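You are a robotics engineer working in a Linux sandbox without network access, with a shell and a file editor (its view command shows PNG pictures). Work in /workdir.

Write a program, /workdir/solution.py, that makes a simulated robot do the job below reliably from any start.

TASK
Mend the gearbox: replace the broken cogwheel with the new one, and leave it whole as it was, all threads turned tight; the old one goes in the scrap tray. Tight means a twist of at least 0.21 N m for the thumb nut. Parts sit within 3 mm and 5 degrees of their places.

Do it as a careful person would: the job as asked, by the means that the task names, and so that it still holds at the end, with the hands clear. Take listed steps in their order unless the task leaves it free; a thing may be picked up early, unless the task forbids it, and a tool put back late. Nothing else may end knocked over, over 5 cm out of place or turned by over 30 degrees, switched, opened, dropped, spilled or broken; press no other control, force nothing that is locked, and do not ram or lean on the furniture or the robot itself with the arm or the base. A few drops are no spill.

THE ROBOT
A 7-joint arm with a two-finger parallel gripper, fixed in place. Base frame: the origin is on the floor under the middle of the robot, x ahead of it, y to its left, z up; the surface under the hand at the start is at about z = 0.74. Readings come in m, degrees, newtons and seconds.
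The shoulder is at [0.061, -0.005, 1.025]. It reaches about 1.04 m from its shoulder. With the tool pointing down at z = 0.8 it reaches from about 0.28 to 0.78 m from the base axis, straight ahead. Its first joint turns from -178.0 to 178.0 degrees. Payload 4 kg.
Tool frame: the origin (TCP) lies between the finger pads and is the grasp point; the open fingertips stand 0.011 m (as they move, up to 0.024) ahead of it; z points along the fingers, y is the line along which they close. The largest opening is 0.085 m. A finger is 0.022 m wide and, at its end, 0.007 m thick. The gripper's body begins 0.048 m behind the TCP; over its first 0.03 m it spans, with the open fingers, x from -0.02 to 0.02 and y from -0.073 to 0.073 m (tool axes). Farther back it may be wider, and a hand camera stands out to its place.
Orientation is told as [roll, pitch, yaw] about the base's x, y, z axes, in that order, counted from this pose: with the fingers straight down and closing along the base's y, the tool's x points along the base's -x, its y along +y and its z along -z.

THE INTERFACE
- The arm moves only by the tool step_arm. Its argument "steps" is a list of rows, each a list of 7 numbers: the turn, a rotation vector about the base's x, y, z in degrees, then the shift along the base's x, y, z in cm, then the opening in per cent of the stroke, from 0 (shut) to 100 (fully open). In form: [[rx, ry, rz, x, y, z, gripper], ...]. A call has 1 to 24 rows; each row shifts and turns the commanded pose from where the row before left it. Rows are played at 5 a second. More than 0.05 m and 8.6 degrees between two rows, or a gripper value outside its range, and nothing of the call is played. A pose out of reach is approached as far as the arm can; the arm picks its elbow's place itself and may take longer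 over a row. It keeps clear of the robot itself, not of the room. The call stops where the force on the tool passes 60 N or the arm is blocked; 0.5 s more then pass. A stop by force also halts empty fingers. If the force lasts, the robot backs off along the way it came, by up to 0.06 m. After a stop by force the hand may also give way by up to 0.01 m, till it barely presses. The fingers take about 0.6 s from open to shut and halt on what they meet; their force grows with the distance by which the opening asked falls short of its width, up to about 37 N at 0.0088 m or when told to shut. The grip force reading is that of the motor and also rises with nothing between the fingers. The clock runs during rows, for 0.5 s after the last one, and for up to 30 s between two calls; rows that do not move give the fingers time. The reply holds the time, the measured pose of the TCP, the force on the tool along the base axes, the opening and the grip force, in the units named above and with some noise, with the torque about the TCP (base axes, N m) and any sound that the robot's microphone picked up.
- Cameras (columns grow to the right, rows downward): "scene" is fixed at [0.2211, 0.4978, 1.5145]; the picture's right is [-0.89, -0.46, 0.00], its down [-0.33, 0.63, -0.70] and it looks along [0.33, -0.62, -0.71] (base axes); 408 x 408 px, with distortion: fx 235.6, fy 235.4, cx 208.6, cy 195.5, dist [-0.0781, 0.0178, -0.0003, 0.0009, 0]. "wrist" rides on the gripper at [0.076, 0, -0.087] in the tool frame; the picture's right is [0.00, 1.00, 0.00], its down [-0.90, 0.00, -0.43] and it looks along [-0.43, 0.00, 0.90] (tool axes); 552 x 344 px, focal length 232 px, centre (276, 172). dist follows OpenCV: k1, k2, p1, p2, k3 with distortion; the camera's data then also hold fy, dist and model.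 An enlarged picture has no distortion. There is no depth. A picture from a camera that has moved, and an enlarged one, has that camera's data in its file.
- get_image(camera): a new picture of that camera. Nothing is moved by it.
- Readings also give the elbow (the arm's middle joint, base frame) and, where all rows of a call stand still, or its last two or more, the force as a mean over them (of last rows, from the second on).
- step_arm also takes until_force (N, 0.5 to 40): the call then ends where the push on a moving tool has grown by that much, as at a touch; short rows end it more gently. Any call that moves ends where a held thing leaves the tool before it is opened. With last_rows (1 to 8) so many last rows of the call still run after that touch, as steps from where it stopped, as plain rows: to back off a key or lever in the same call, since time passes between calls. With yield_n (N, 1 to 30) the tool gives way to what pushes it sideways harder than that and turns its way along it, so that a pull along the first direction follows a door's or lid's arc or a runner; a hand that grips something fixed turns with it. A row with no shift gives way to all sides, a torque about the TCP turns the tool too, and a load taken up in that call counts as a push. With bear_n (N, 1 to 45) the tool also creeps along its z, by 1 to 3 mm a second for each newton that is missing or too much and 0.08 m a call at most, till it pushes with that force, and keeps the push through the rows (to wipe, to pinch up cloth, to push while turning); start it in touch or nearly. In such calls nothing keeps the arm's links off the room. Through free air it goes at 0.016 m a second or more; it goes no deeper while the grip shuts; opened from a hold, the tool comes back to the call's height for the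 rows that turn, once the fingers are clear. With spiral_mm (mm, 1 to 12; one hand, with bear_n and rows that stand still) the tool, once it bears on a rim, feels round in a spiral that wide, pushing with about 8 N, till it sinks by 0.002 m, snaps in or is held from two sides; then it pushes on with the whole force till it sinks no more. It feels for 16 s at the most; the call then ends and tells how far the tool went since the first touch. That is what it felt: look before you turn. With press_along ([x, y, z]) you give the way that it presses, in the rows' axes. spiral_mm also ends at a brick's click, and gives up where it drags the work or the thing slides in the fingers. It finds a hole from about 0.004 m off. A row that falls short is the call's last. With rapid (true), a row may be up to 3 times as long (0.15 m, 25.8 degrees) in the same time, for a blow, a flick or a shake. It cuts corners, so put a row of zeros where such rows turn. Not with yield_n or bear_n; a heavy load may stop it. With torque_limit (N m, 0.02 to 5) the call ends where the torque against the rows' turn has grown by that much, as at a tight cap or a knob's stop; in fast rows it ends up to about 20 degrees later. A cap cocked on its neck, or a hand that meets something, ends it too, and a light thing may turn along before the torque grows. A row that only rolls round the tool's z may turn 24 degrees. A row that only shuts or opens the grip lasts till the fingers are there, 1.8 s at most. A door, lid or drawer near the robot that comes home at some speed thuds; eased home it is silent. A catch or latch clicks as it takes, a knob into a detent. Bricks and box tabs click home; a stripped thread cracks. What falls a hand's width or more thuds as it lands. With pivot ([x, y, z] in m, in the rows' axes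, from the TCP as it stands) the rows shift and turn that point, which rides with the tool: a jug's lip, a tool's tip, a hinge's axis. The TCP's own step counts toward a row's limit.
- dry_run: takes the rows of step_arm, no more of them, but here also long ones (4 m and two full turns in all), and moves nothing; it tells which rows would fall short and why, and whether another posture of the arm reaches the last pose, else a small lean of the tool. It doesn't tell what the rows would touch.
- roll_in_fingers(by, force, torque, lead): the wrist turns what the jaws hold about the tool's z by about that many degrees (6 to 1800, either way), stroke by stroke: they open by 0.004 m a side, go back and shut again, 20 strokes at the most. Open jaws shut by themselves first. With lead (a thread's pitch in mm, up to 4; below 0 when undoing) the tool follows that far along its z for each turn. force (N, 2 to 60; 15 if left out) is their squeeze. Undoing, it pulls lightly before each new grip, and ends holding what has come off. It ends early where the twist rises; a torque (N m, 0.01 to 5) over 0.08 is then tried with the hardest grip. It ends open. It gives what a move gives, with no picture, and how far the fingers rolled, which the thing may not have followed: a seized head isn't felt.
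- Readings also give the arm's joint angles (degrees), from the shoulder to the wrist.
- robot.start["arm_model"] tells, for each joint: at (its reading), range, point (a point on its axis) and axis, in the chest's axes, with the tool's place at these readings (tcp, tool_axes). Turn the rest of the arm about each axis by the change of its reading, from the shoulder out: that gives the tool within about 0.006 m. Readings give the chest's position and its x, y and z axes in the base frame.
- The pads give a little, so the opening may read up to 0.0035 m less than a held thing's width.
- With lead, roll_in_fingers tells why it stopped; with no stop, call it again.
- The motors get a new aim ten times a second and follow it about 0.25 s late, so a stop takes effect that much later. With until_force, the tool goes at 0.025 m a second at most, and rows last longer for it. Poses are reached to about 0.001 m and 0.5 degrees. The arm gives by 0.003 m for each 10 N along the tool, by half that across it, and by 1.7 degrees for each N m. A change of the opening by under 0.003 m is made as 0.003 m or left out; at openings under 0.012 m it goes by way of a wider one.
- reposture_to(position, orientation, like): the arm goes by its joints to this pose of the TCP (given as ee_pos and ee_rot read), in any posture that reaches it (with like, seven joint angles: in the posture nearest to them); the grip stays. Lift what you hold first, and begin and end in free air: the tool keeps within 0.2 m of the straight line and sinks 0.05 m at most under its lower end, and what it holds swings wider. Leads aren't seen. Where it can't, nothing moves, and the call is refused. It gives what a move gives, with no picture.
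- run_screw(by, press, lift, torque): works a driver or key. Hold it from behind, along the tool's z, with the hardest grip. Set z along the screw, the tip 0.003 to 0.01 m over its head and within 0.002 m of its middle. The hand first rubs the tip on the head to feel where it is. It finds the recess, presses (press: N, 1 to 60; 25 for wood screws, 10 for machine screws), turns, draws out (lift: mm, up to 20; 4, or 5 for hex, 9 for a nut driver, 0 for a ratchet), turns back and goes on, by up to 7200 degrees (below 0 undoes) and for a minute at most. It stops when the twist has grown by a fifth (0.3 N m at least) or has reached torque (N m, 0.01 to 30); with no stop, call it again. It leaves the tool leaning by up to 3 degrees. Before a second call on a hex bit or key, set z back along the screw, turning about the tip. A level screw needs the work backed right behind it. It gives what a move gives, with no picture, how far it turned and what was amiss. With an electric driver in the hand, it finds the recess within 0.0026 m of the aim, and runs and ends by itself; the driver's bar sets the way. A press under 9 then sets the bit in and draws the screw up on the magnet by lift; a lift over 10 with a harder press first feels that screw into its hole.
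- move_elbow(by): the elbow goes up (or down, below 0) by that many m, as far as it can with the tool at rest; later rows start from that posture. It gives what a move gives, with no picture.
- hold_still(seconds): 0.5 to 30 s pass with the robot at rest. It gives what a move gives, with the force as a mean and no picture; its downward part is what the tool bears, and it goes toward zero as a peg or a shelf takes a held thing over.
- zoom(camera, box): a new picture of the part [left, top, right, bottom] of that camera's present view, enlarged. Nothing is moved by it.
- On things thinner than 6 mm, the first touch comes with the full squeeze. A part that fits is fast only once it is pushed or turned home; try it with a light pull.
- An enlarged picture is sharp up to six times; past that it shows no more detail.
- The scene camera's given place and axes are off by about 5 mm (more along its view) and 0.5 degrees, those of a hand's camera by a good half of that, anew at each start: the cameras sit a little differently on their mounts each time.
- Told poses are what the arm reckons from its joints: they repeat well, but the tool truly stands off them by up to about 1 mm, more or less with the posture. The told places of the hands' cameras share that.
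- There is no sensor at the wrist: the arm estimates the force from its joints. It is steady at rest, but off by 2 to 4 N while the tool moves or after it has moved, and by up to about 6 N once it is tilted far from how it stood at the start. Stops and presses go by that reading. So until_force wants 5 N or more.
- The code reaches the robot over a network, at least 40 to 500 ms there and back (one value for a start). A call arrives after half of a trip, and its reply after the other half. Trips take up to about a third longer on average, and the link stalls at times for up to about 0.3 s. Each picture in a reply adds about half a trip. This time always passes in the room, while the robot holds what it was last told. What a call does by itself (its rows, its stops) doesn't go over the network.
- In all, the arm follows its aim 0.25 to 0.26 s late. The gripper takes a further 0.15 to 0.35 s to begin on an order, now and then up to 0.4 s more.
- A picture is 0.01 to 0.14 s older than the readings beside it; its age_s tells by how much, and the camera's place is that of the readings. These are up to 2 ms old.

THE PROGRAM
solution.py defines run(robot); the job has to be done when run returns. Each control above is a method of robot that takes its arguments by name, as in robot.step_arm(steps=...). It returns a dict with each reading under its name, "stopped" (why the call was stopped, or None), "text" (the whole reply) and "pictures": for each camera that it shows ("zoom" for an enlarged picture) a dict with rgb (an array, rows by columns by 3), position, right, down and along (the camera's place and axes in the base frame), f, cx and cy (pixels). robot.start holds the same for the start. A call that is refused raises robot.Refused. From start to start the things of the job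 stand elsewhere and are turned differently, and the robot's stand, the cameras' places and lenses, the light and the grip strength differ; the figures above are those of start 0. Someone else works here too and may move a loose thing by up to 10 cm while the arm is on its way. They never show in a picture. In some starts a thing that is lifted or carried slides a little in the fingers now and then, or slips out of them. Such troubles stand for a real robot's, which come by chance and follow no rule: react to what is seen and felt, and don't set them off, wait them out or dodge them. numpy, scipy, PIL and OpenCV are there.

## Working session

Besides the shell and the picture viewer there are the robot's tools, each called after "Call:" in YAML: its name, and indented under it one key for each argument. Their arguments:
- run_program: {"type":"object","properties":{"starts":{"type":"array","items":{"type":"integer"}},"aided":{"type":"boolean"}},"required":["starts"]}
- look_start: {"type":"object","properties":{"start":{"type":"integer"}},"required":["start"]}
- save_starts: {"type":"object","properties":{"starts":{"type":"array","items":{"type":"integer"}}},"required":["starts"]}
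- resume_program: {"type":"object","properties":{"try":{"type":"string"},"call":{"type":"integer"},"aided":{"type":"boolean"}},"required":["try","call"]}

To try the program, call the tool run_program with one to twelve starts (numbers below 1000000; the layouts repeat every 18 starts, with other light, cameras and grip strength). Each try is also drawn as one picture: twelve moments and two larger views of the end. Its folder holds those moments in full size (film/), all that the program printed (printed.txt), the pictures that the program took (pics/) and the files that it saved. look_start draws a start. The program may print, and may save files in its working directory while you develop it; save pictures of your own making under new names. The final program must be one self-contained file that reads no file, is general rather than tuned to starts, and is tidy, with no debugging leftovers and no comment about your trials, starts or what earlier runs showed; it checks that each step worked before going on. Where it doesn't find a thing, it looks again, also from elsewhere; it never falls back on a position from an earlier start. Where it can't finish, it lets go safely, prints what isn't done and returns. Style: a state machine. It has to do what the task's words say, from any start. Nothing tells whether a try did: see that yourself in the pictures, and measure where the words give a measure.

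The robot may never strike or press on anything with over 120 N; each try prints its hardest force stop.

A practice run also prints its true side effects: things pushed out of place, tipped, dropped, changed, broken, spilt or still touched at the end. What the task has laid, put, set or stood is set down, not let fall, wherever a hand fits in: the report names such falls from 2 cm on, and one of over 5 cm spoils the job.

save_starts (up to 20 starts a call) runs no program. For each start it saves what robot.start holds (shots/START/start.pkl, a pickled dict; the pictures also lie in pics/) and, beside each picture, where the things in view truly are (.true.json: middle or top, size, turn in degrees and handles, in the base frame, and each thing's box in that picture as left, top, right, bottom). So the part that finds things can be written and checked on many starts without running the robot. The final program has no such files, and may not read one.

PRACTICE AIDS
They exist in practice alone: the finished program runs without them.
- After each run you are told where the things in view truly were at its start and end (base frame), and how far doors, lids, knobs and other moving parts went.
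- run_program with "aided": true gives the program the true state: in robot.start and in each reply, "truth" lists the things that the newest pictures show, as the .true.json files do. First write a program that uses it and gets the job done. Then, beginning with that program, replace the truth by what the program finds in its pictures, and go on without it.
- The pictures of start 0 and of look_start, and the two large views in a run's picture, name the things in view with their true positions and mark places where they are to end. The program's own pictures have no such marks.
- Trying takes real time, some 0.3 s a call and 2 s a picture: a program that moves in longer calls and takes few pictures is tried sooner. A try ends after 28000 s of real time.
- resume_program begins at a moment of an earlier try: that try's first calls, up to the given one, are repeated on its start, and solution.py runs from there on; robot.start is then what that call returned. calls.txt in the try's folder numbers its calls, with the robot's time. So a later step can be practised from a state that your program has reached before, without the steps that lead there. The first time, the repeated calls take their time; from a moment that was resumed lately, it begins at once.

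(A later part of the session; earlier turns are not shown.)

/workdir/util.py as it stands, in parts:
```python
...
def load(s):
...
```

Call:
run_program:
  starts: [1,3,5,7,10,14,15,16]
  aided: true

```text
start 1: the program ran to its end; ended at 59 s after 50 calls; force stops 0; side effects: none; picture: runs/015_start1/film.png
truly, at the start (base frame, m): gearbox base middle [0.628, 0.011, 0.777], turned -75.0 degrees; pinion gear middle [0.614, 0.061, 0.789], turned -75.0 degrees; cogwheel middle [0.538, 0.36, 0.758], turned 121.0 degrees; output gear middle [0.644, -0.048, 0.782], turned -75.0 degrees; bearing bar middle [0.628, 0.011, 0.801], turned -75.0 degrees; thumb nut middle [0.597, 0.122, 0.813], turned -75.0 degrees; thumb nut middle [0.659, -0.1, 0.813], turned -75.0 degrees; hand wheel middle [0.614, 0.061, 0.818], turned -75.0 degrees; broken cogwheel middle [0.63, 0.003, 0.777], turned -75.0 degrees; scrap tray top [0.708, -0.27, 0.744], turned -90.0 degrees
truly, at the end (base frame, m): gearbox base middle [0.628, 0.011, 0.777], turned -75.0 degrees; pinion gear middle [0.614, 0.061, 0.789], turned -75.0 degrees; cogwheel middle [0.537, 0.36, 0.758], turned 121.0 degrees; output gear middle [0.644, -0.048, 0.782], turned -75.0 degrees; bearing bar middle [0.628, 0.011, 0.801], turned -75.0 degrees; thumb nut middle [0.597, 0.122, 0.813], turned -75.0 degrees; thumb nut middle [0.659, -0.1, 0.813], turned -75.0 degrees; hand wheel middle [0.501, -0.11, 0.748], turned -75.0 degrees; broken cogwheel middle [0.63, 0.003, 0.777], turned -75.0 degrees; scrap tray top [0.708, -0.27, 0.744], turned -90.0 degrees; scrap tray middle [0.708, -0.27, 0.755], turned -90.0 degrees; yellow plug middle [0.566, -0.43, 0.747], turned -90.0 degrees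; red plug middle [0.564, -0.48, 0.747], turned -90.0 degrees; oil can middle [1.038, -0.41, 0.833], turned -75.0 degrees; leaflet middle [0.956, 0.055, 0.873], turned -72.0 degrees
4.8 [46.3, 42.0, 11.5, 44.3, -7.8, 94.4, 51.5]
 28.2 ['heard: pop']
MOVED 28.2 hand wheel [0.614, 0.061, 0.818] [0.614, 0.061, 0.847] -75.0 0
 34.3 ['stopped in row 1: the force on the tool changed by as much as was asked; the commanded pose now lies on the ro']
MOVED 37.1 hand wheel [0.614, 0.061, 0.847] [0.501, -0.11, 0.748] -75.0 0
MOVED 49.8 cogwheel [0.538, 0.36, 0.758] [0.537, 0.36, 0.797] 121.0 0
 52.2 ['stopped in row 1: the force on the tool changed by as much as was asked; the commanded pose now lies on the ro']
MOVED 54.7 cogwheel [0.537, 0.36, 0.797] [0.537, 0.36, 0.758] 121.0 0
leaflet {'name': 'leaflet', 'centre': [0.956, 0.055, 0.873], 'size': [0.42, 0.193, 0.265], 'yaw': -72.0, 'tilt': 0, 'foot_top_z': [0.74, 1.005]} box [0.628, 0.011, 0.777] -75.0 tray [0.708, -0.27, 0.755] -90.0

start 3: the program ran to its end; ended at 66 s after 50 calls; force stops 0; side effects: none; picture: runs/015_start3/film.png
truly, at the start (base frame, m): gearbox base middle [0.704, 0.166, 0.777], turned -107.0 degrees; pinion gear middle [0.72, 0.216, 0.789], turned -107.0 degrees; cogwheel middle [0.531, 0.411, 0.758], turned 87.0 degrees; output gear middle [0.686, 0.107, 0.782], turned -107.0 degrees; bearing bar middle [0.704, 0.166, 0.801], turned -107.0 degrees; thumb nut middle [0.738, 0.276, 0.813], turned -107.0 degrees; thumb nut middle [0.67, 0.056, 0.813], turned -107.0 degrees; hand wheel middle [0.72, 0.216, 0.818], turned -107.0 degrees; broken cogwheel middle [0.702, 0.158, 0.777], turned -107.0 degrees; scrap tray top [0.708, -0.17, 0.744], turned -90.0 degrees;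 scrap tray middle [0.708, -0.17, 0.755], turned -90.0 degrees; yellow plug middle [0.565, -0.33, 0.747], turned -90.0 degrees
truly, at the end (base frame, m): gearbox base middle [0.704, 0.166, 0.777], turned -107.0 degrees; pinion gear middle [0.72, 0.216, 0.789], turned -107.0 degrees; cogwheel middle [0.524, 0.413, 0.758], turned 86.0 degrees; output gear middle [0.686, 0.107, 0.782], turned -107.0 degrees; bearing bar middle [0.704, 0.166, 0.801], turned -107.0 degrees; thumb nut middle [0.738, 0.276, 0.813], turned -107.0 degrees; thumb nut middle [0.67, 0.056, 0.813], turned -107.0 degrees; hand wheel middle [0.5, 0.1, 0.748], turned -107.0 degrees; broken cogwheel middle [0.702, 0.158, 0.777], turned -107.0 degrees; scrap tray top [0.708, -0.17, 0.744], turned -90.0 degrees; scrap tray middle [0.708, -0.17, 0.755], turned -90.0 degrees; yellow plug middle [0.565, -0.33, 0.747], turned -90.0 degrees; red plug middle [0.564, -0.38, 0.747], turned -90.0 degrees; leaflet middle [0.932, 0.13, 0.873], turned -83.0 degrees; oil can middle [1.038, -0.31, 0.833], turned -75.0 degrees
6.0 [46.3, 42.0, 11.7, 44.2, -7.9, 94.5, 51.8]
 34.6 ['heard: pop']
MOVED 34.6 hand wheel [0.72, 0.216, 0.818] [0.719, 0.215, 0.848] -107.0 0
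 39.8 ['stopped in row 1: the force on the tool changed by as much as was asked; the commanded pose now lies on the ro']
MOVED 42.5 hand wheel [0.719, 0.215, 0.848] [0.5, 0.1, 0.748] -107.0 0
 46.1 ['out of reach, approached as far as the arm can: row 7 (row 7: joint 4 at its end (1 is at the shoulder); short']
MOVED 56.1 cogwheel [0.531, 0.411, 0.758] [0.524, 0.413, 0.798] 87.0 0
 58.8 ['stopped in row 1: the force on the tool changed by as much as was asked; the commanded pose now lies on the ro']
MOVED 61.1 cogwheel [0.524, 0.413, 0.798] [0.524, 0.413, 0.758] 86.0 0
leaflet {'name': 'leaflet', 'centre': [0.932, 0.13, 0.873], 'size': [0.42, 0.193, 0.265], 'yaw': -83.0, 'tilt': 0, 'foot_top_z': [0.74, 1.005]} box [0.704, 0.166, 0.777] -107.0 tray [0.708, -0.17, 0.755] -90.0

start 5: the program ran to its end; ended at 58 s after 50 calls; force stops 0; side effects: none; picture: runs/015_start5/film.png
truly, at the start (base frame, m): gearbox base middle [0.58, -0.206, 0.777], turned -73.0 degrees; cogwheel middle [0.668, 0.106, 0.758], turned 173.0 degrees; output gear middle [0.598, -0.265, 0.782], turned -73.0 degrees; bearing bar middle [0.58, -0.206, 0.801], turned -73.0 degrees; thumb nut middle [0.546, -0.097, 0.813], turned -73.0 degrees; thumb nut middle [0.614, -0.316, 0.813], turned -73.0 degrees; hand wheel middle [0.565, -0.157, 0.818], turned -73.0 degrees; broken cogwheel middle [0.582, -0.214, 0.777], turned -73.0 degrees; scrap tray top [0.758, -0.32, 0.744], turned -90.0 degrees; yellow plug middle [0.615, -0.48, 0.747], turned -90.0 degrees
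truly, at the end (base frame, m): gearbox base middle [0.58, -0.206, 0.777], turned -73.0 degrees; pinion gear middle [0.564, -0.157, 0.789], turned -72.0 degrees; cogwheel middle [0.668, 0.106, 0.758], turned 173.0 degrees; output gear middle [0.598, -0.265, 0.782], turned -73.0 degrees; bearing bar middle [0.58, -0.206, 0.801], turned -73.0 degrees; thumb nut middle [0.546, -0.097, 0.813], turned -73.0 degrees; thumb nut middle [0.614, -0.316, 0.813], turned -73.0 degrees; hand wheel middle [0.5, 0.099, 0.748], turned -73.0 degrees; broken cogwheel middle [0.582, -0.214, 0.777], turned -73.0 degrees; scrap tray top [0.758, -0.32, 0.744], turned -90.0 degrees; scrap tray middle [0.758, -0.32, 0.755], turned -90.0 degrees; yellow plug middle [0.615, -0.48, 0.747], turned -90.0 degrees; leaflet middle [0.939, 0.062, 0.873], turned -74.0 degrees; red plug middle [0.614, -0.53, 0.747], turned -90.0 degrees
9.6 [46.2, 41.9, 10.8, 44.5, -7.2, 94.2, 51.5]
 31.3 ['heard: pop']
MOVED 31.3 hand wheel [0.565, -0.157, 0.818] [0.565, -0.157, 0.848] -73.0 0
 35.9 ['stopped in row 1: the force on the tool changed by as much as was asked; the commanded pose now lies on the ro']
MOVED 38.5 hand wheel [0.565, -0.157, 0.848] [0.5, 0.099, 0.748] -73.0 0
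MOVED 49.1 cogwheel [0.668, 0.106, 0.758] [0.669, 0.106, 0.798] 173.0 0
 51.6 ['stopped in row 1: the force on the tool changed by as much as was asked; the commanded pose now lies on the ro']
MOVED 53.9 cogwheel [0.669, 0.106, 0.798] [0.668, 0.106, 0.758] 173.0 0
 57.3 ['out of reach, approached as far as the arm can: row 8 (row 8: joint 4 at its end (1 is at the shoulder); short']
leaflet {'name': 'leaflet', 'centre': [0.939, 0.062, 0.873], 'size': [0.42, 0.193, 0.265], 'yaw': -74.0, 'tilt': 0, 'foot_top_z': [0.74, 1.005]} box [0.58, -0.206, 0.777] -73.0 tray [0.758, -0.32, 0.755] -90.0

start 7: the program ran to its end; ended at 51 s after 50 calls; force stops 0; side effects: none; picture: runs/015_start7/film.png
truly, at the start (base frame, m): gearbox base middle [0.582, 0.103, 0.777], turned -130.0 degrees; pinion gear middle [0.616, 0.143, 0.789], turned -130.0 degrees; cogwheel middle [0.623, 0.338, 0.758], turned 66.0 degrees; output gear middle [0.543, 0.056, 0.782], turned -130.0 degrees; bearing bar middle [0.582, 0.103, 0.801], turned -130.0 degrees; thumb nut middle [0.656, 0.191, 0.813], turned -130.0 degrees; thumb nut middle [0.508, 0.015, 0.813], turned -130.0 degrees; hand wheel middle [0.616, 0.143, 0.818], turned -130.0 degrees; broken cogwheel middle [0.577, 0.096, 0.777], turned -130.0 degrees; scrap tray top [0.658, -0.17, 0.744], turned -90.0 degrees; leaflet middle [0.834, 0.155, 0.873], turned -93.0 degrees
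truly, at the end (base frame, m): gearbox base middle [0.582, 0.103, 0.777], turned -130.0 degrees; pinion gear middle [0.616, 0.143, 0.789], turned -130.0 degrees; cogwheel middle [0.623, 0.339, 0.758], turned 66.0 degrees; output gear middle [0.543, 0.056, 0.782], turned -130.0 degrees; bearing bar middle [0.582, 0.103, 0.801], turned -130.0 degrees; thumb nut middle [0.656, 0.191, 0.813], turned -130.0 degrees; thumb nut middle [0.508, 0.015, 0.813], turned -130.0 degrees; hand wheel middle [0.5, 0.25, 0.748], turned -130.0 degrees; broken cogwheel middle [0.577, 0.096, 0.777], turned -130.0 degrees; scrap tray top [0.658, -0.17, 0.744], turned -90.0 degrees; scrap tray middle [0.658, -0.17, 0.755], turned -90.0 degrees; yellow plug middle [0.515, -0.33, 0.747], turned -90.0 degrees; red plug middle [0.514, -0.38, 0.747], turned -90.0 degrees; leaflet middle [0.834, 0.155, 0.873], turned -93.0 degrees; oil can middle [0.988, -0.31, 0.833], turned -75.0 degrees
5.2 [46.2, 41.9, 10.7, 44.3, -7.0, 94.4, 51.2]
 27.9 ['heard: pop']
MOVED 27.9 hand wheel [0.616, 0.143, 0.818] [0.616, 0.143, 0.848] -130.0 0
 31.7 ['stopped in row 1: the force on the tool changed by as much as was asked; the commanded pose now lies on the ro']
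MOVED 34.3 hand wheel [0.616, 0.143, 0.848] [0.5, 0.25, 0.748] -130.0 0
MOVED 43.3 cogwheel [0.623, 0.338, 0.758] [0.623, 0.338, 0.798] 66.0 0
 45.5 ['stopped in row 1: the force on the tool changed by as much as was asked; the commanded pose now lies on the ro']
MOVED 47.7 cogwheel [0.623, 0.338, 0.798] [0.623, 0.339, 0.758] 66.0 0
leaflet {'name': 'leaflet', 'centre': [0.834, 0.155, 0.873], 'size': [0.42, 0.193, 0.265], 'yaw': -93.0, 'tilt': 0, 'foot_top_z': [0.74, 1.005]} box [0.582, 0.103, 0.777] -130.0 tray [0.658, -0.17, 0.755] -90.0

start 10: the program ran to its end; ended at 58 s after 50 calls; force stops 0; side effects: none; picture: runs/015_start10/film.png
truly, at the start (base frame, m): gearbox base middle [0.588, 0.158, 0.777], turned -163.0 degrees; pinion gear middle [0.638, 0.172, 0.789], turned -163.0 degrees; cogwheel middle [0.562, 0.493, 0.758], turned -42.0 degrees; output gear middle [0.529, 0.14, 0.782], turned -163.0 degrees; bearing bar middle [0.588, 0.158, 0.801], turned -163.0 degrees; thumb nut middle [0.698, 0.19, 0.813], turned -163.0 degrees; thumb nut middle [0.477, 0.125, 0.813], turned -163.0 degrees; hand wheel middle [0.638, 0.172, 0.818], turned -163.0 degrees; broken cogwheel middle [0.58, 0.155, 0.777], turned -163.0 degrees; scrap tray top [0.658, -0.12, 0.744], turned -90.0 degrees
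truly, at the end (base frame, m): gearbox base middle [0.588, 0.158, 0.777], turned -163.0 degrees; pinion gear middle [0.637, 0.172, 0.789], turned -163.0 degrees; cogwheel middle [0.562, 0.492, 0.758], turned -42.0 degrees; output gear middle [0.529, 0.14, 0.782], turned -163.0 degrees; bearing bar middle [0.588, 0.158, 0.801], turned -163.0 degrees; thumb nut middle [0.698, 0.19, 0.813], turned -163.0 degrees; thumb nut middle [0.477, 0.125, 0.813], turned -163.0 degrees; hand wheel middle [0.5, 0.31, 0.748], turned -164.0 degrees; broken cogwheel middle [0.58, 0.155, 0.777], turned -163.0 degrees; scrap tray top [0.658, -0.12, 0.744], turned -90.0 degrees; scrap tray middle [0.658, -0.12, 0.755], turned -90.0 degrees; yellow plug middle [0.515, -0.28, 0.747], turned -90.0 degrees; red plug middle [0.514, -0.33, 0.747], turned -90.0 degrees; leaflet middle [0.915, 0.129, 0.873], turned -89.0 degrees; oil can middle [0.988, -0.26, 0.833], turned -75.0 degrees
5.5 [45.5, 42.2, 9.3, 43.7, -6.3, 94.7, 50.8]
 29.6 ['heard: pop']
MOVED 29.6 hand wheel [0.638, 0.172, 0.818] [0.637, 0.173, 0.848] -163.0 0
 33.9 ['stopped in row 1: the force on the tool changed by as much as was asked; the commanded pose now lies on the ro']
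MOVED 36.5 hand wheel [0.637, 0.173, 0.848] [0.5, 0.31, 0.748] -164.0 0
MOVED 48.2 cogwheel [0.562, 0.493, 0.758] [0.562, 0.492, 0.797] -42.0 0
 50.5 ['stopped in row 1: the force on the tool changed by as much as was asked; the commanded pose now lies on the ro']
MOVED 53.5 cogwheel [0.562, 0.492, 0.797] [0.562, 0.492, 0.758] -42.0 0
leaflet {'name': 'leaflet', 'centre': [0.915, 0.129, 0.873], 'size': [0.42, 0.193, 0.265], 'yaw': -89.0, 'tilt': 0, 'foot_top_z': [0.74, 1.005]} box [0.588, 0.158, 0.777] -163.0 tray [0.658, -0.12, 0.755] -90.0

start 14: the program ran to its end; ended at 75 s after 50 calls; force stops 0; side effects: none; picture: runs/015_start14/film.png
truly, at the start (base frame, m): gearbox base middle [0.721, 0.099, 0.777], turned -82.0 degrees; pinion gear middle [0.714, 0.151, 0.789], turned -82.0 degrees; cogwheel middle [0.521, 0.327, 0.758], turned -36.0 degrees; output gear middle [0.73, 0.038, 0.782], turned -82.0 degrees; bearing bar middle [0.721, 0.099, 0.801], turned -82.0 degrees; thumb nut middle [0.704, 0.213, 0.813], turned -82.0 degrees; thumb nut middle [0.738, -0.015, 0.813], turned -82.0 degrees; hand wheel middle [0.714, 0.151, 0.818], turned -82.0 degrees; broken cogwheel middle [0.722, 0.091, 0.777], turned -82.0 degrees; scrap tray top [0.611, -0.151, 0.744], turned -179.0 degrees
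truly, at the end (base frame, m): gearbox base middle [0.721, 0.099, 0.777], turned -82.0 degrees; pinion gear middle [0.714, 0.15, 0.789], turned -82.0 degrees; cogwheel middle [0.522, 0.328, 0.758], turned -36.0 degrees; output gear middle [0.73, 0.038, 0.782], turned -82.0 degrees; bearing bar middle [0.721, 0.099, 0.801], turned -82.0 degrees; thumb nut middle [0.704, 0.213, 0.813], turned -82.0 degrees; thumb nut middle [0.738, -0.015, 0.813], turned -82.0 degrees; hand wheel middle [0.501, 0.099, 0.748], turned -82.0 degrees; broken cogwheel middle [0.722, 0.091, 0.777], turned -82.0 degrees; scrap tray top [0.611, -0.151, 0.744], turned -179.0 degrees; scrap tray middle [0.611, -0.151, 0.755], turned -179.0 degrees; yellow plug middle [0.565, -0.43, 0.747], turned -90.0 degrees; leaflet middle [0.928, 0.029, 0.873], turned -88.0 degrees; red plug middle [0.564, -0.48, 0.747], turned -90.0 degrees
5.3 [45.8, 41.9, 10.0, 44.3, -6.7, 94.2, 51.0]
 38.2 ['heard: pop']
MOVED 38.2 hand wheel [0.714, 0.151, 0.818] [0.714, 0.15, 0.848] -82.0 0
 45.1 ['stopped in row 1: the force on the tool changed by as much as was asked; the commanded pose now lies on the ro']
MOVED 48.3 hand wheel [0.714, 0.15, 0.848] [0.501, 0.099, 0.748] -82.0 0
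MOVED 62.3 cogwheel [0.521, 0.327, 0.758] [0.522, 0.328, 0.799] -36.0 0
 65.6 ['stopped in row 1: the force on the tool changed by as much as was asked; the commanded pose now lies on the ro']
MOVED 69.2 cogwheel [0.522, 0.328, 0.799] [0.522, 0.328, 0.758] -36.0 0
leaflet {'name': 'leaflet', 'centre': [0.928, 0.029, 0.873], 'size': [0.42, 0.193, 0.265], 'yaw': -88.0, 'tilt': 0, 'foot_top_z': [0.74, 1.005]} box [0.721, 0.099, 0.777] -82.0 tray [0.611, -0.151, 0.755] -179.0

start 15: the program ran to its end; ended at 64 s after 50 calls; force stops 0; side effects: none; picture: runs/015_start15/film.png
truly, at the start (base frame, m): gearbox base middle [0.613, -0.006, 0.777], turned -18.0 degrees; pinion gear middle [0.563, 0.01, 0.789], turned -18.0 degrees; cogwheel middle [0.524, 0.307, 0.758], turned 124.0 degrees; output gear middle [0.671, -0.025, 0.782], turned -18.0 degrees; bearing bar middle [0.613, -0.006, 0.801], turned -18.0 degrees; thumb nut middle [0.503, 0.029, 0.813], turned -18.0 degrees; thumb nut middle [0.722, -0.041, 0.813], turned -18.0 degrees; hand wheel middle [0.563, 0.01, 0.818], turned -18.0 degrees; broken cogwheel middle [0.621, -0.009, 0.777], turned -18.0 degrees; scrap tray top [0.708, -0.27, 0.744], turned -90.0 degrees; yellow plug middle [0.566, -0.43, 0.747], turned -90.0 degrees; red plug middle [0.564, -0.48, 0.747], turned -90.0 degrees; scrap tray middle [0.708, -0.27, 0.755], turned -90.0 degrees
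truly, at the end (base frame, m): gearbox base middle [0.613, -0.006, 0.777], turned -18.0 degrees; pinion gear middle [0.563, 0.01, 0.789], turned -18.0 degrees; cogwheel middle [0.524, 0.308, 0.758], turned 124.0 degrees; output gear middle [0.671, -0.025, 0.782], turned -18.0 degrees; bearing bar middle [0.613, -0.006, 0.801], turned -18.0 degrees; thumb nut middle [0.503, 0.029, 0.813], turned -18.0 degrees; thumb nut middle [0.722, -0.041, 0.813], turned -18.0 degrees; hand wheel middle [0.6, 0.16, 0.748], turned -18.0 degrees; broken cogwheel middle [0.621, -0.009, 0.777], turned -18.0 degrees; scrap tray top [0.708, -0.27, 0.744], turned -90.0 degrees; scrap tray middle [0.708, -0.27, 0.755], turned -90.0 degrees; yellow plug middle [0.566, -0.43, 0.747], turned -90.0 degrees; red plug middle [0.564, -0.48, 0.747], turned -90.0 degrees; leaflet middle [0.939, -0.028, 0.873], turned -90.0 degrees; oil can middle [1.038, -0.41, 0.833], turned -75.0 degrees
10.1 [45.8, 41.7, 9.9, 44.7, -6.8, 94.0, 50.9]
 34.6 ['heard: pop']
MOVED 34.6 hand wheel [0.563, 0.01, 0.818] [0.563, 0.01, 0.848] -18.0 0
 38.9 ['stopped in row 1: the force on the tool changed by as much as was asked; the commanded pose now lies on the ro']
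MOVED 42.2 hand wheel [0.563, 0.01, 0.848] [0.6, 0.16, 0.748] -18.0 0
MOVED 53.8 cogwheel [0.524, 0.307, 0.758] [0.524, 0.307, 0.798] 124.0 0
 56.1 ['stopped in row 1: the force on the tool changed by as much as was asked; the commanded pose now lies on the ro']
MOVED 59.2 cogwheel [0.524, 0.307, 0.798] [0.524, 0.308, 0.758] 124.0 0
leaflet {'name': 'leaflet', 'centre': [0.939, -0.028, 0.873], 'size': [0.42, 0.193, 0.265], 'yaw': -90.0, 'tilt': 0, 'foot_top_z': [0.74, 1.005]} box [0.613, -0.006, 0.777] -18.0 tray [0.708, -0.27, 0.755] -90.0

start 16: the program ran to its end; ended at 74 s after 50 calls; force stops 0; side effects: none; picture: runs/015_start16/film.png
truly, at the start (base frame, m): gearbox base middle [0.628, 0.121, 0.777], turned -98.0 degrees; pinion gear middle [0.635, 0.173, 0.789], turned -98.0 degrees; cogwheel middle [0.593, 0.391, 0.758], turned 139.0 degrees; output gear middle [0.619, 0.061, 0.782], turned -98.0 degrees; bearing bar middle [0.628, 0.121, 0.801], turned -98.0 degrees; thumb nut middle [0.644, 0.235, 0.813], turned -98.0 degrees; thumb nut middle [0.611, 0.007, 0.813], turned -98.0 degrees; hand wheel middle [0.635, 0.173, 0.818], turned -98.0 degrees; broken cogwheel middle [0.627, 0.113, 0.777], turned -98.0 degrees; scrap tray top [0.658, -0.17, 0.744], turned -90.0 degrees
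truly, at the end (base frame, m): gearbox base middle [0.628, 0.121, 0.777], turned -98.0 degrees; pinion gear middle [0.635, 0.173, 0.789], turned -98.0 degrees; cogwheel middle [0.593, 0.391, 0.758], turned 139.0 degrees; output gear middle [0.619, 0.061, 0.782], turned -98.0 degrees; bearing bar middle [0.628, 0.121, 0.801], turned -98.0 degrees; thumb nut middle [0.611, 0.007, 0.813], turned -98.0 degrees; hand wheel middle [0.5, 0.28, 0.748], turned -98.0 degrees; broken cogwheel middle [0.627, 0.113, 0.777], turned -98.0 degrees; scrap tray top [0.658, -0.17, 0.744], turned -90.0 degrees; scrap tray middle [0.658, -0.17, 0.755], turned -90.0 degrees; yellow plug middle [0.515, -0.33, 0.747], turned -90.0 degrees; red plug middle [0.514, -0.38, 0.747], turned -90.0 degrees; leaflet middle [0.843, 0.124, 0.873], turned -91.0 degrees; oil can middle [0.988, -0.31, 0.833], turned -75.0 degrees
5.3 [45.3, 42.0, 8.9, 44.1, -6.2, 94.4, 51.1]
 39.4 ['heard: pop']
MOVED 39.4 hand wheel [0.635, 0.173, 0.818] [0.634, 0.173, 0.848] -98.0 0
 44.7 ['stopped in row 1: the force on the tool changed by as much as was asked; the commanded pose now lies on the ro']
MOVED 48.1 hand wheel [0.634, 0.173, 0.848] [0.5, 0.28, 0.748] -98.0 0
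MOVED 62.8 cogwheel [0.593, 0.391, 0.758] [0.593, 0.391, 0.799] 139.0 0
 66.2 ['stopped in row 1: the force on the tool changed by as much as was asked; the commanded pose now lies on the ro']
MOVED 69.2 cogwheel [0.593, 0.391, 0.799] [0.593, 0.391, 0.758] 139.0 0
leaflet {'name': 'leaflet', 'centre': [0.843, 0.124, 0.873], 'size': [0.42, 0.193, 0.265], 'yaw': -91.0, 'tilt': 0, 'foot_top_z': [0.74, 1.005]} box [0.628, 0.121, 0.777] -98.0 tray [0.658, -0.17, 0.755] -90.0
```

```bash
cd /workdir; ls -la --time-style=full-iso runs/015*/printed.txt | cut -c40-; ls runs/$(ls runs | tail -1)
```

```text
 14:11:10.773824530 +0000 runs/015_start1/printed.txt
 14:11:36.340703130 +0000 runs/015_start10/printed.txt
 14:11:42.908703444 +0000 runs/015_start14/printed.txt
 14:11:11.476701942 +0000 runs/015_start15/printed.txt
 14:11:43.844703489 +0000 runs/015_start16/printed.txt
 14:11:12.412701987 +0000 runs/015_start3/printed.txt
 14:11:10.768701908 +0000 runs/015_start5/printed.txt
 14:11:38.148703217 +0000 runs/015_start7/printed.txt
calls.txt
film
film.png
log.pkl
pics
printed.txt
solution.py
```

```bash
cd /workdir && ls && cat lib1.py && cat collect.py && cat util.py mont.py && ls runs
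```

```text
collect.py
lib0.py
lib1.py
mont.py
pics
runs
shots
solution.py
start0
util.py
import numpy as np, cv2, pickle, time
from scipy.spatial.transform import Rotation as Rot
R0=np.diag([-1.,1.,-1.])
def rot_of(rpy): return Rot.from_euler('xyz',rpy,degrees=True).as_matrix()@R0
def tipz(w): return np.sqrt(0.05706**2-(w/2-0.005)**2)-0.043+0.011
def extra(r):
    std=('t:','ee_','wrist_f','ft_','width','gripper_f','joint','elbow','chest','taken')
    return [l[:110] for l in r['text'].split('\n') if not l.startswith(std)] or ''
def thing(tr,name): return [t for t in tr if t['name']==name and 'centre' in t]
def tru(r,*names):
    print('   T',[(t['name'],t['centre'],t['yaw'],t['tilt']) for t in r['truth'] if t['name'] in names and 'centre' in t])
class Arm:
    def __init__(s,robot):
        s.r=robot; s.last=robot.start; s.g=0.0 if s.last['gripper_force']>5 else min(100,s.last['width']/0.00085)
        s.c=s.p; s.C=s.R
    @property
    def p(s): return np.array(s.last['ee_pos'])
    @property
    def R(s): return rot_of(s.last['ee_rot'])
    @property
    def j7(s): return s.last['joint angles'][6]
    @property
    def yaw(s): return Rot.from_matrix(s.C@R0.T).as_euler('xyz',degrees=True)[2]
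    def rows(s,rows,tag='',**kw):
        rows=[[float(x) for x in r] for r in rows]
        for i in range(0,len(rows),24):
            s.last=s.r.step_arm(steps=rows[i:i+24],**kw)
            for r in rows[i:i+24]:
                s.c=s.c+np.array(r[3:6])/100; s.C=Rot.from_rotvec(r[:3],degrees=True).as_matrix()@s.C
            if s.last['stopped'] or 'bear_n' in kw:
                s.c=s.p
                if any(abs(x)>0 for r in rows for x in r[:3]): s.C=s.R
                if s.last['stopped']: break
        s.show(tag); return s.last
    def shift(s,d,rv=(0,0,0),step=0.045,hold=0,tag='',**kw):
        d=np.array(d,float); rv=np.array(rv,float)
        if np.linalg.norm(rv)<1e-6: rv=rv*0
        n=max(1,int(np.ceil(np.linalg.norm(d)/step)),int(np.ceil(np.linalg.norm(rv)/8.4)))
        return s.rows([[*(rv/n),*(d*100/n),s.g]]*n+[[0,0,0,0,0,0,s.g]]*hold,tag,**kw)
    def go(s,p,yaw=None,g=None,**kw):
        if g is not None: s.g=g
        if yaw is None: yaw=s.yaw
        s.shift(np.array(p)-s.c,Rot.from_matrix(rot_of([0,0,yaw])@s.C.T).as_rotvec(degrees=True),**kw)
    def grip(s,g,tag='grip'):
        s.g=g; return s.rows([[0,0,0,0,0,0,g]],tag)
    def roll(s,deg,dz=0,pre=(),post=(),tag='roll',rate=23.5,**kw):
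        n=int(np.ceil(abs(deg)/rate)); ax=-s.C[:,2]
        return s.rows(list(pre)+[[*(ax*deg/n),0,0,dz*100/n,s.g]]*n+list(post),tag,**kw)
    def show(s,tag=''):
        l=s.last
        print(tag,'t',l['t'],l['ee_pos'],'e',np.round((s.p-s.c)*1000,1),l['ee_rot'],'F',l['wrist_force'],'Tz',l['ft_torque'][2],'w',l['width'],l['gripper_force'],'j',l['joint angles'][2],l['joint angles'][6],extra(l))
    def put(s,xy,z,g,name,yaw=None):
        s.go([*xy,s.c[2]],yaw); s.go([*xy,z+0.005]); s.shift([0,0,-0.012],until_force=6); s.grip(g); s.shift([0,0,0.08]); tru(s.r.get_image(camera='wrist'),name)
    def zoom(s,P,half):
        cp=s.p+s.R@np.array([0.076,0,-0.087]); d=s.R.T@(np.array(P)-cp)
        z=d@[-0.43,0,0.903]; x=276+231.5*d[1]/z; y=172+231.5*(d@[-0.903,0,-0.43])/z
        h=max(231.5*half/z,29); w=h*552/344
        x=np.clip(x,w,552-w); y=np.clip(y,h,344-h)
        return s.r.zoom(camera='wrist',box=[float(x-w),float(y-h),float(x+w),float(y+h)])
import numpy as np, cv2, pickle, time
from scipy.spatial.transform import Rotation as Rot
R0=np.diag([-1.,1.,-1.])
def rot_of(rpy): return Rot.from_euler('xyz',rpy,degrees=True).as_matrix()@R0
def tipz(w): return np.sqrt(0.05706**2-(w/2-0.005)**2)-0.043+0.011
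def extra(r):
    std=('t:','ee_','wrist_f','ft_','width','gripper_f','joint','elbow','chest','taken')
    return [l[:110] for l in r['text'].split('\n') if not l.startswith(std)] or ''
def thing(tr,name): return [t for t in tr if t['name']==name and 'centre' in t]
def tru(r,*names):
    print('   T',[(t['name'],t['centre'],t['yaw'],t['tilt']) for t in r['truth'] if t['name'] in names and 'centre' in t])
class Arm:
    def __init__(s,robot):
        s.r=robot; s.last=robot.start; s.g=0.0 if s.last['gripper_force']>5 else min(100,s.last['width']/0.00085)
        s.c=s.p; s.C=s.R
    @property
    def p(s): return np.array(s.last['ee_pos'])
    @property
    def R(s): return rot_of(s.last['ee_rot'])
    @property
    def j7(s): return s.last['joint angles'][6]
    @property
    def yaw(s): return Rot.from_matrix(s.C@R0.T).as_euler('xyz',degrees=True)[2]
    def rows(s,rows,tag='',**kw):
        rows=[[float(x) for x in r] for r in rows]
        for i in range(0,len(rows),24):
            s.last=s.r.step_arm(steps=rows[i:i+24],**kw)
            for r in rows[i:i+24]:
                s.c=s.c+np.array(r[3:6])/100; s.C=Rot.from_rotvec(r[:3],degrees=True).as_matrix()@s.C
            if s.last['stopped'] or 'bear_n' in kw:
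                s.c=s.p
                if any(abs(x)>0 for r in rows for x in r[:3]): s.C=s.R
                if s.last['stopped']: break
        s.show(tag); return s.last
    def shift(s,d,rv=(0,0,0),step=0.045,hold=0,tag='',**kw):
        d=np.array(d,float); rv=np.array(rv,float)
        if np.linalg.norm(rv)<1e-6: rv=rv*0
        n=max(1,int(np.ceil(np.linalg.norm(d)/step)),int(np.ceil(np.linalg.norm(rv)/8.4)))
        return s.rows([[*(rv/n),*(d*100/n),s.g]]*n+[[0,0,0,0,0,0,s.g]]*hold,tag,**kw)
    def go(s,p,yaw=None,g=None,**kw):
        if g is not None: s.g=g
        if yaw is None: yaw=s.yaw
        s.shift(np.array(p)-s.c,Rot.from_matrix(rot_of([0,0,yaw])@s.C.T).as_rotvec(degrees=True),**kw)
    def grip(s,g,tag='grip'):
        s.g=g; return s.rows([[0,0,0,0,0,0,g]],tag)
    def roll(s,deg,dz=0,pre=(),post=(),tag='roll',rate=23.5,**kw):
        n=int(np.ceil(abs(deg)/rate)); ax=-s.C[:,2]
        return s.rows(list(pre)+[[*(ax*deg/n),0,0,dz*100/n,s.g]]*n+list(post),tag,**kw)
    def show(s,tag=''):
        l=s.last
        print(tag,'t',l['t'],l['ee_pos'],'e',np.round((s.p-s.c)*1000,1),l['ee_rot'],'F',l['wrist_force'],'Tz',l['ft_torque'][2],'w',l['width'],l['gripper_force'],'j',l['joint angles'][2],l['joint angles'][6],extra(l))
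    def put(s,xy,z,g,name,yaw=None):
        s.go([*xy,s.c[2]],yaw); s.go([*xy,z+0.005]); s.shift([0,0,-0.012],until_force=6); s.grip(g); s.shift([0,0,0.08]); tru(s.r.get_image(camera='wrist'),name)
    def zoom(s,P,half):
        cp=s.p+s.R@np.array([0.076,0,-0.087]); d=s.R.T@(np.array(P)-cp)
        z=d@[-0.43,0,0.903]; x=276+231.5*d[1]/z; y=172+231.5*(d@[-0.903,0,-0.43])/z
        h=max(231.5*half/z,29); w=h*552/344
        x=np.clip(x,w,552-w); y=np.clip(y,h,344-h)
        return s.r.zoom(camera='wrist',box=[float(x-w),float(y-h),float(x+w),float(y+h)])
def run(robot):
    a=Arm(robot); log=[]; known={}
    a.show=lambda tag='': (print(tag,a.last['t'],extra(a.last)) if a.last['stopped'] or 'heard' in a.last['text'] or 'reach' in a.last['text'] else None)
    def note(r):
        for t in r['truth']:
            if 'centre' in t and t['name']!='thumb nut':
                o=known.get(t['name'])
                if o and np.linalg.norm(np.array(o['centre'])-t['centre'])>0.004: print('MOVED',a.last['t'],t['name'],o['centre'],t['centre'],t['yaw'],t['tilt'])
                known[t['name']]=t
    def keep(tag,r):
        note(r); log.append(dict(tag=tag,pic=list(r['pictures'].values())[0],ee_pos=a.last['ee_pos'],ee_rot=a.last['ee_rot'],width=a.last['width'],truth=r['truth']))
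    pic=lambda tag: keep(tag,robot.get_image(camera='wrist'))
    note(robot.start)
    a.last=robot.reposture_to(position=[0.5,0.40,1.05],orientation=[0,0,-90],like=[38,30,0,65,0,85,50]); a.c=np.array([0.5,0.4,1.05]); a.C=rot_of([0,0,-90]); print(a.last['t'],a.last['joint angles'])
    psi=[-90.]
    def go(p,yaw=None,**kw):
        if yaw is None: yaw=psi[0]
        if 'g' in kw: a.g=kw.pop('g')
        a.shift(np.array(p)-a.c,[0,0,yaw-psi[0]],**kw); psi[0]=yaw
    pic('survey')
    for y in (0.2,0.0,-0.2): go([0.55,y,1.05]); pic('survey')
    b=known['gearbox base']; c=np.array(b['centre']); yaw=b['yaw']; u=np.array([np.cos(np.radians(yaw)),np.sin(np.radians(yaw)),0])
    at=lambda s,z: np.array([*(c+u*s)[:2],z])
    mid=np.degrees(np.arctan2(c[1],c[0]))-180
    ys=sorted(sorted([yaw+90*k for k in range(-4,4)],key=lambda y:abs(y-mid))[:3])[::-1]
    for y in ys:
        go(at(0,0.92),y,hold=1); pic('box'); keep('boxz',a.zoom(at(0,0.8),0.09))
    w=min([yaw,yaw-180],key=lambda y:abs(y-mid))
    go(at(-0.0522,0.87),w,hold=1); pic('wheel'); keep('wheelz',a.zoom(at(-0.0522,0.82),0.035))
    go(at(-0.0522,0.8345),g=75); a.grip(0); a.shift([0,0,0.03],step=0.005,hold=1); keep('wheelheld',a.zoom(a.p-[0,0,0.012],0.03))
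    cg=np.array(known['cogwheel']['centre']); spot=min([np.array([x,y]) for x in (0.5,0.55,0.6) for y in np.arange(-0.2,0.45,0.03)],key=lambda q:-min(np.linalg.norm(q-cg[:2]),min(np.linalg.norm(q-at(s,0)[:2]) for s in np.linspace(-.13,.13,9))-0.02,np.linalg.norm(q-known['scrap tray']['centre'][:2])-0.05,0.13)+0.05*abs(q[1]-0.1))
    go([*spot,0.8645]); go([*spot,0.769]); a.shift([0,0,-0.012],until_force=6); a.grip(75); go([*spot,0.86],hold=1); pic('wheeltable'); keep('wheeltablez',a.zoom([*spot,0.75],0.04))
    go(at(-0.115,0.87),g=50,hold=1); pic('nut'); keep('nutz',a.zoom(at(-0.115,0.815),0.025))
    go(at(-0.0522,0.87),hold=1); keep('stubz',a.zoom(at(-0.0522,0.815),0.025))
    for k in range(2):
        cg=np.array(known['cogwheel']['centre']); go([*cg[:2],0.87],hold=1); pic('cog')
        if np.linalg.norm(cg-known['cogwheel']['centre'])<0.004: break
    keep('cogz',a.zoom([*cg[:2],0.76],0.055))
    go([*cg[:2],0.7903]); a.grip(0); go([*cg[:2],0.83],hold=1); keep('cogheld',a.zoom(a.p-[0,0,0.03],0.045)); go([*cg[:2],0.795]); a.shift([0,0,-0.012],until_force=6); a.grip(50); go([*cg[:2],0.87]); pic('cog2')
    t=known['scrap tray']['centre']; go([*t[:2],0.9],hold=1); pic('tray')
    print('leaflet',known.get('leaflet'),'box',b['centre'],b['yaw'],'tray',t,known['scrap tray']['yaw'])
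    pickle.dump(log,open('log.pkl','wb'))
import pickle, json, numpy as np, cv2
def load(s):
    d=pickle.load(open(f'/workdir/shots/{s}/start.pkl','rb'))
    th=[]
    for c in ('scene','wrist'):
        for t in json.load(open(f'/workdir/shots/{s}/pics/000_{c}.true.json'))['things']:
            t2={k:v for k,v in t.items() if k!='box'}
            if t2 not in th: th.append(t2)
    return d,th
import sys,cv2,numpy as np,glob
out=sys.argv[1]; cols=int(sys.argv[2]); fs=sys.argv[3:]
ims=[]
for f in fs:
    im=cv2.imread(f); 
    if im.shape[:2]!=(344,552):
        s=min(344/im.shape[0],552/im.shape[1]); im=cv2.resize(im,None,fx=s,fy=s,interpolation=cv2.INTER_AREA); c=np.zeros((344,552,3),np.uint8); c[:im.shape[0],:im.shape[1]]=im[:344,:552]; im=c
    cv2.putText(im,f.split('/')[-1],(4,14),0,0.5,(0,255,255),1); ims.append(im)
while len(ims)%cols: ims.append(np.zeros((344,552,3),np.uint8))
cv2.imwrite(out,np.vstack([np.hstack(ims[i:i+cols]) for i in range(0,len(ims),cols)]))
002_start0
003_start0
004_start0
005_start0
006_start0
007_start0
008_start0
009_start0
010_start0
011_start0
012_start0
013_start0
014_start1
014_start10
014_start15
014_start3
014_start5
014_start7
015_start1
015_start10
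015_start14
015_start15
015_start16
015_start3
015_start5
015_start7
```

```bash
cd /workdir && mkdir -p v && cat > sheet.py <<'E'
import pickle,sys,cv2,numpy as np
def sheet(ims,cols,out,scale=1):
    ims=list(ims)
    while len(ims)%cols: ims.append(np.zeros_like(ims[0]))
    m=np.vstack([np.hstack(ims[i:i+cols]) for i in range(0,len(ims),cols)])
    if scale!=1: m=cv2.resize(m,None,fx=scale,fy=scale,interpolation=cv2.INTER_AREA)
    cv2.imwrite(out,m)
def lab(rgb,t):
    im=np.ascontiguousarray(rgb[:,:,::-1]).copy(); cv2.putText(im,t,(4,14),0,0.5,(0,255,255),1); return im
def log(s,run='015'): return pickle.load(open(f'/workdir/runs/{run}_start{s}/log.pkl','rb'))
if __name__=='__main__':
    L=log(int(sys.argv[1]))
    sheet([lab(e['pic']['rgb'],f"{i} {e['tag']}") for i,e in enumerate(L)],4,'v/a.png',0.85)
E
python3 sheet.py 1; python3 -c "
from sheet import *
L=log(1)
for t in L[5]['truth']: print(t)
print(L[5]['pic'].keys())
"
```

```text
{'name': 'gearbox base', 'centre': [0.628, 0.011, 0.777], 'size': [0.276, 0.1, 0.074], 'yaw': -75.0, 'tilt': 0, 'foot_top_z': [0.74, 0.814]}
{'name': 'pinion gear', 'centre': [0.614, 0.061, 0.789], 'size': [0.045, 0.045, 0.062], 'yaw': -75.0, 'tilt': 0, 'foot_top_z': [0.758, 0.82]}
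{'name': 'cogwheel', 'centre': [0.538, 0.36, 0.758], 'size': [0.085, 0.085, 0.037], 'yaw': 121.0, 'tilt': 0, 'foot_top_z': [0.74, 0.777]}
{'name': 'output gear', 'centre': [0.644, -0.048, 0.782], 'size': [0.075, 0.075, 0.025], 'yaw': -75.0, 'tilt': 0, 'foot_top_z': [0.77, 0.795]}
{'name': 'bearing bar', 'centre': [0.628, 0.011, 0.801], 'size': [0.26, 0.032, 0.01], 'yaw': -75.0, 'tilt': 0, 'foot_top_z': [0.796, 0.806]}
{'name': 'thumb nut', 'centre': [0.597, 0.122, 0.813], 'size': [0.028, 0.027, 0.015], 'yaw': -75.0, 'tilt': 0, 'foot_top_z': [0.806, 0.821]}
{'name': 'thumb nut', 'centre': [0.659, -0.1, 0.813], 'size': [0.028, 0.027, 0.015], 'yaw': -75.0, 'tilt': 0, 'foot_top_z': [0.806, 0.821]}
{'name': 'hand wheel', 'centre': [0.614, 0.061, 0.818], 'size': [0.044, 0.043, 0.016], 'yaw': -75.0, 'tilt': 0, 'foot_top_z': [0.81, 0.826]}
{'name': 'broken cogwheel', 'centre': [0.63, 0.003, 0.777], 'size': [0.085, 0.085, 0.037], 'yaw': -75.0, 'tilt': 0, 'foot_top_z': [0.758, 0.795]}
{'name': 'scrap tray', 'top': [0.708, -0.27, 0.744], 'size': [0.13, 0.116], 'yaw': -90.0}
{'name': 'leaflet', 'centre': [0.956, 0.055, 0.873], 'size': [0.42, 0.193, 0.265], 'yaw': -72.0, 'tilt': 0, 'foot_top_z': [0.74, 1.005]}
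{'name': 'scrap tray', 'centre': [0.708, -0.27, 0.755], 'size': [0.14, 0.125, 0.03], 'yaw': -90.0, 'tilt': 0, 'foot_top_z': [0.74, 0.77]}
dict_keys(['position', 'right', 'down', 'along', 'f', 'cx', 'cy', 'age_s', 'rgb'])
```

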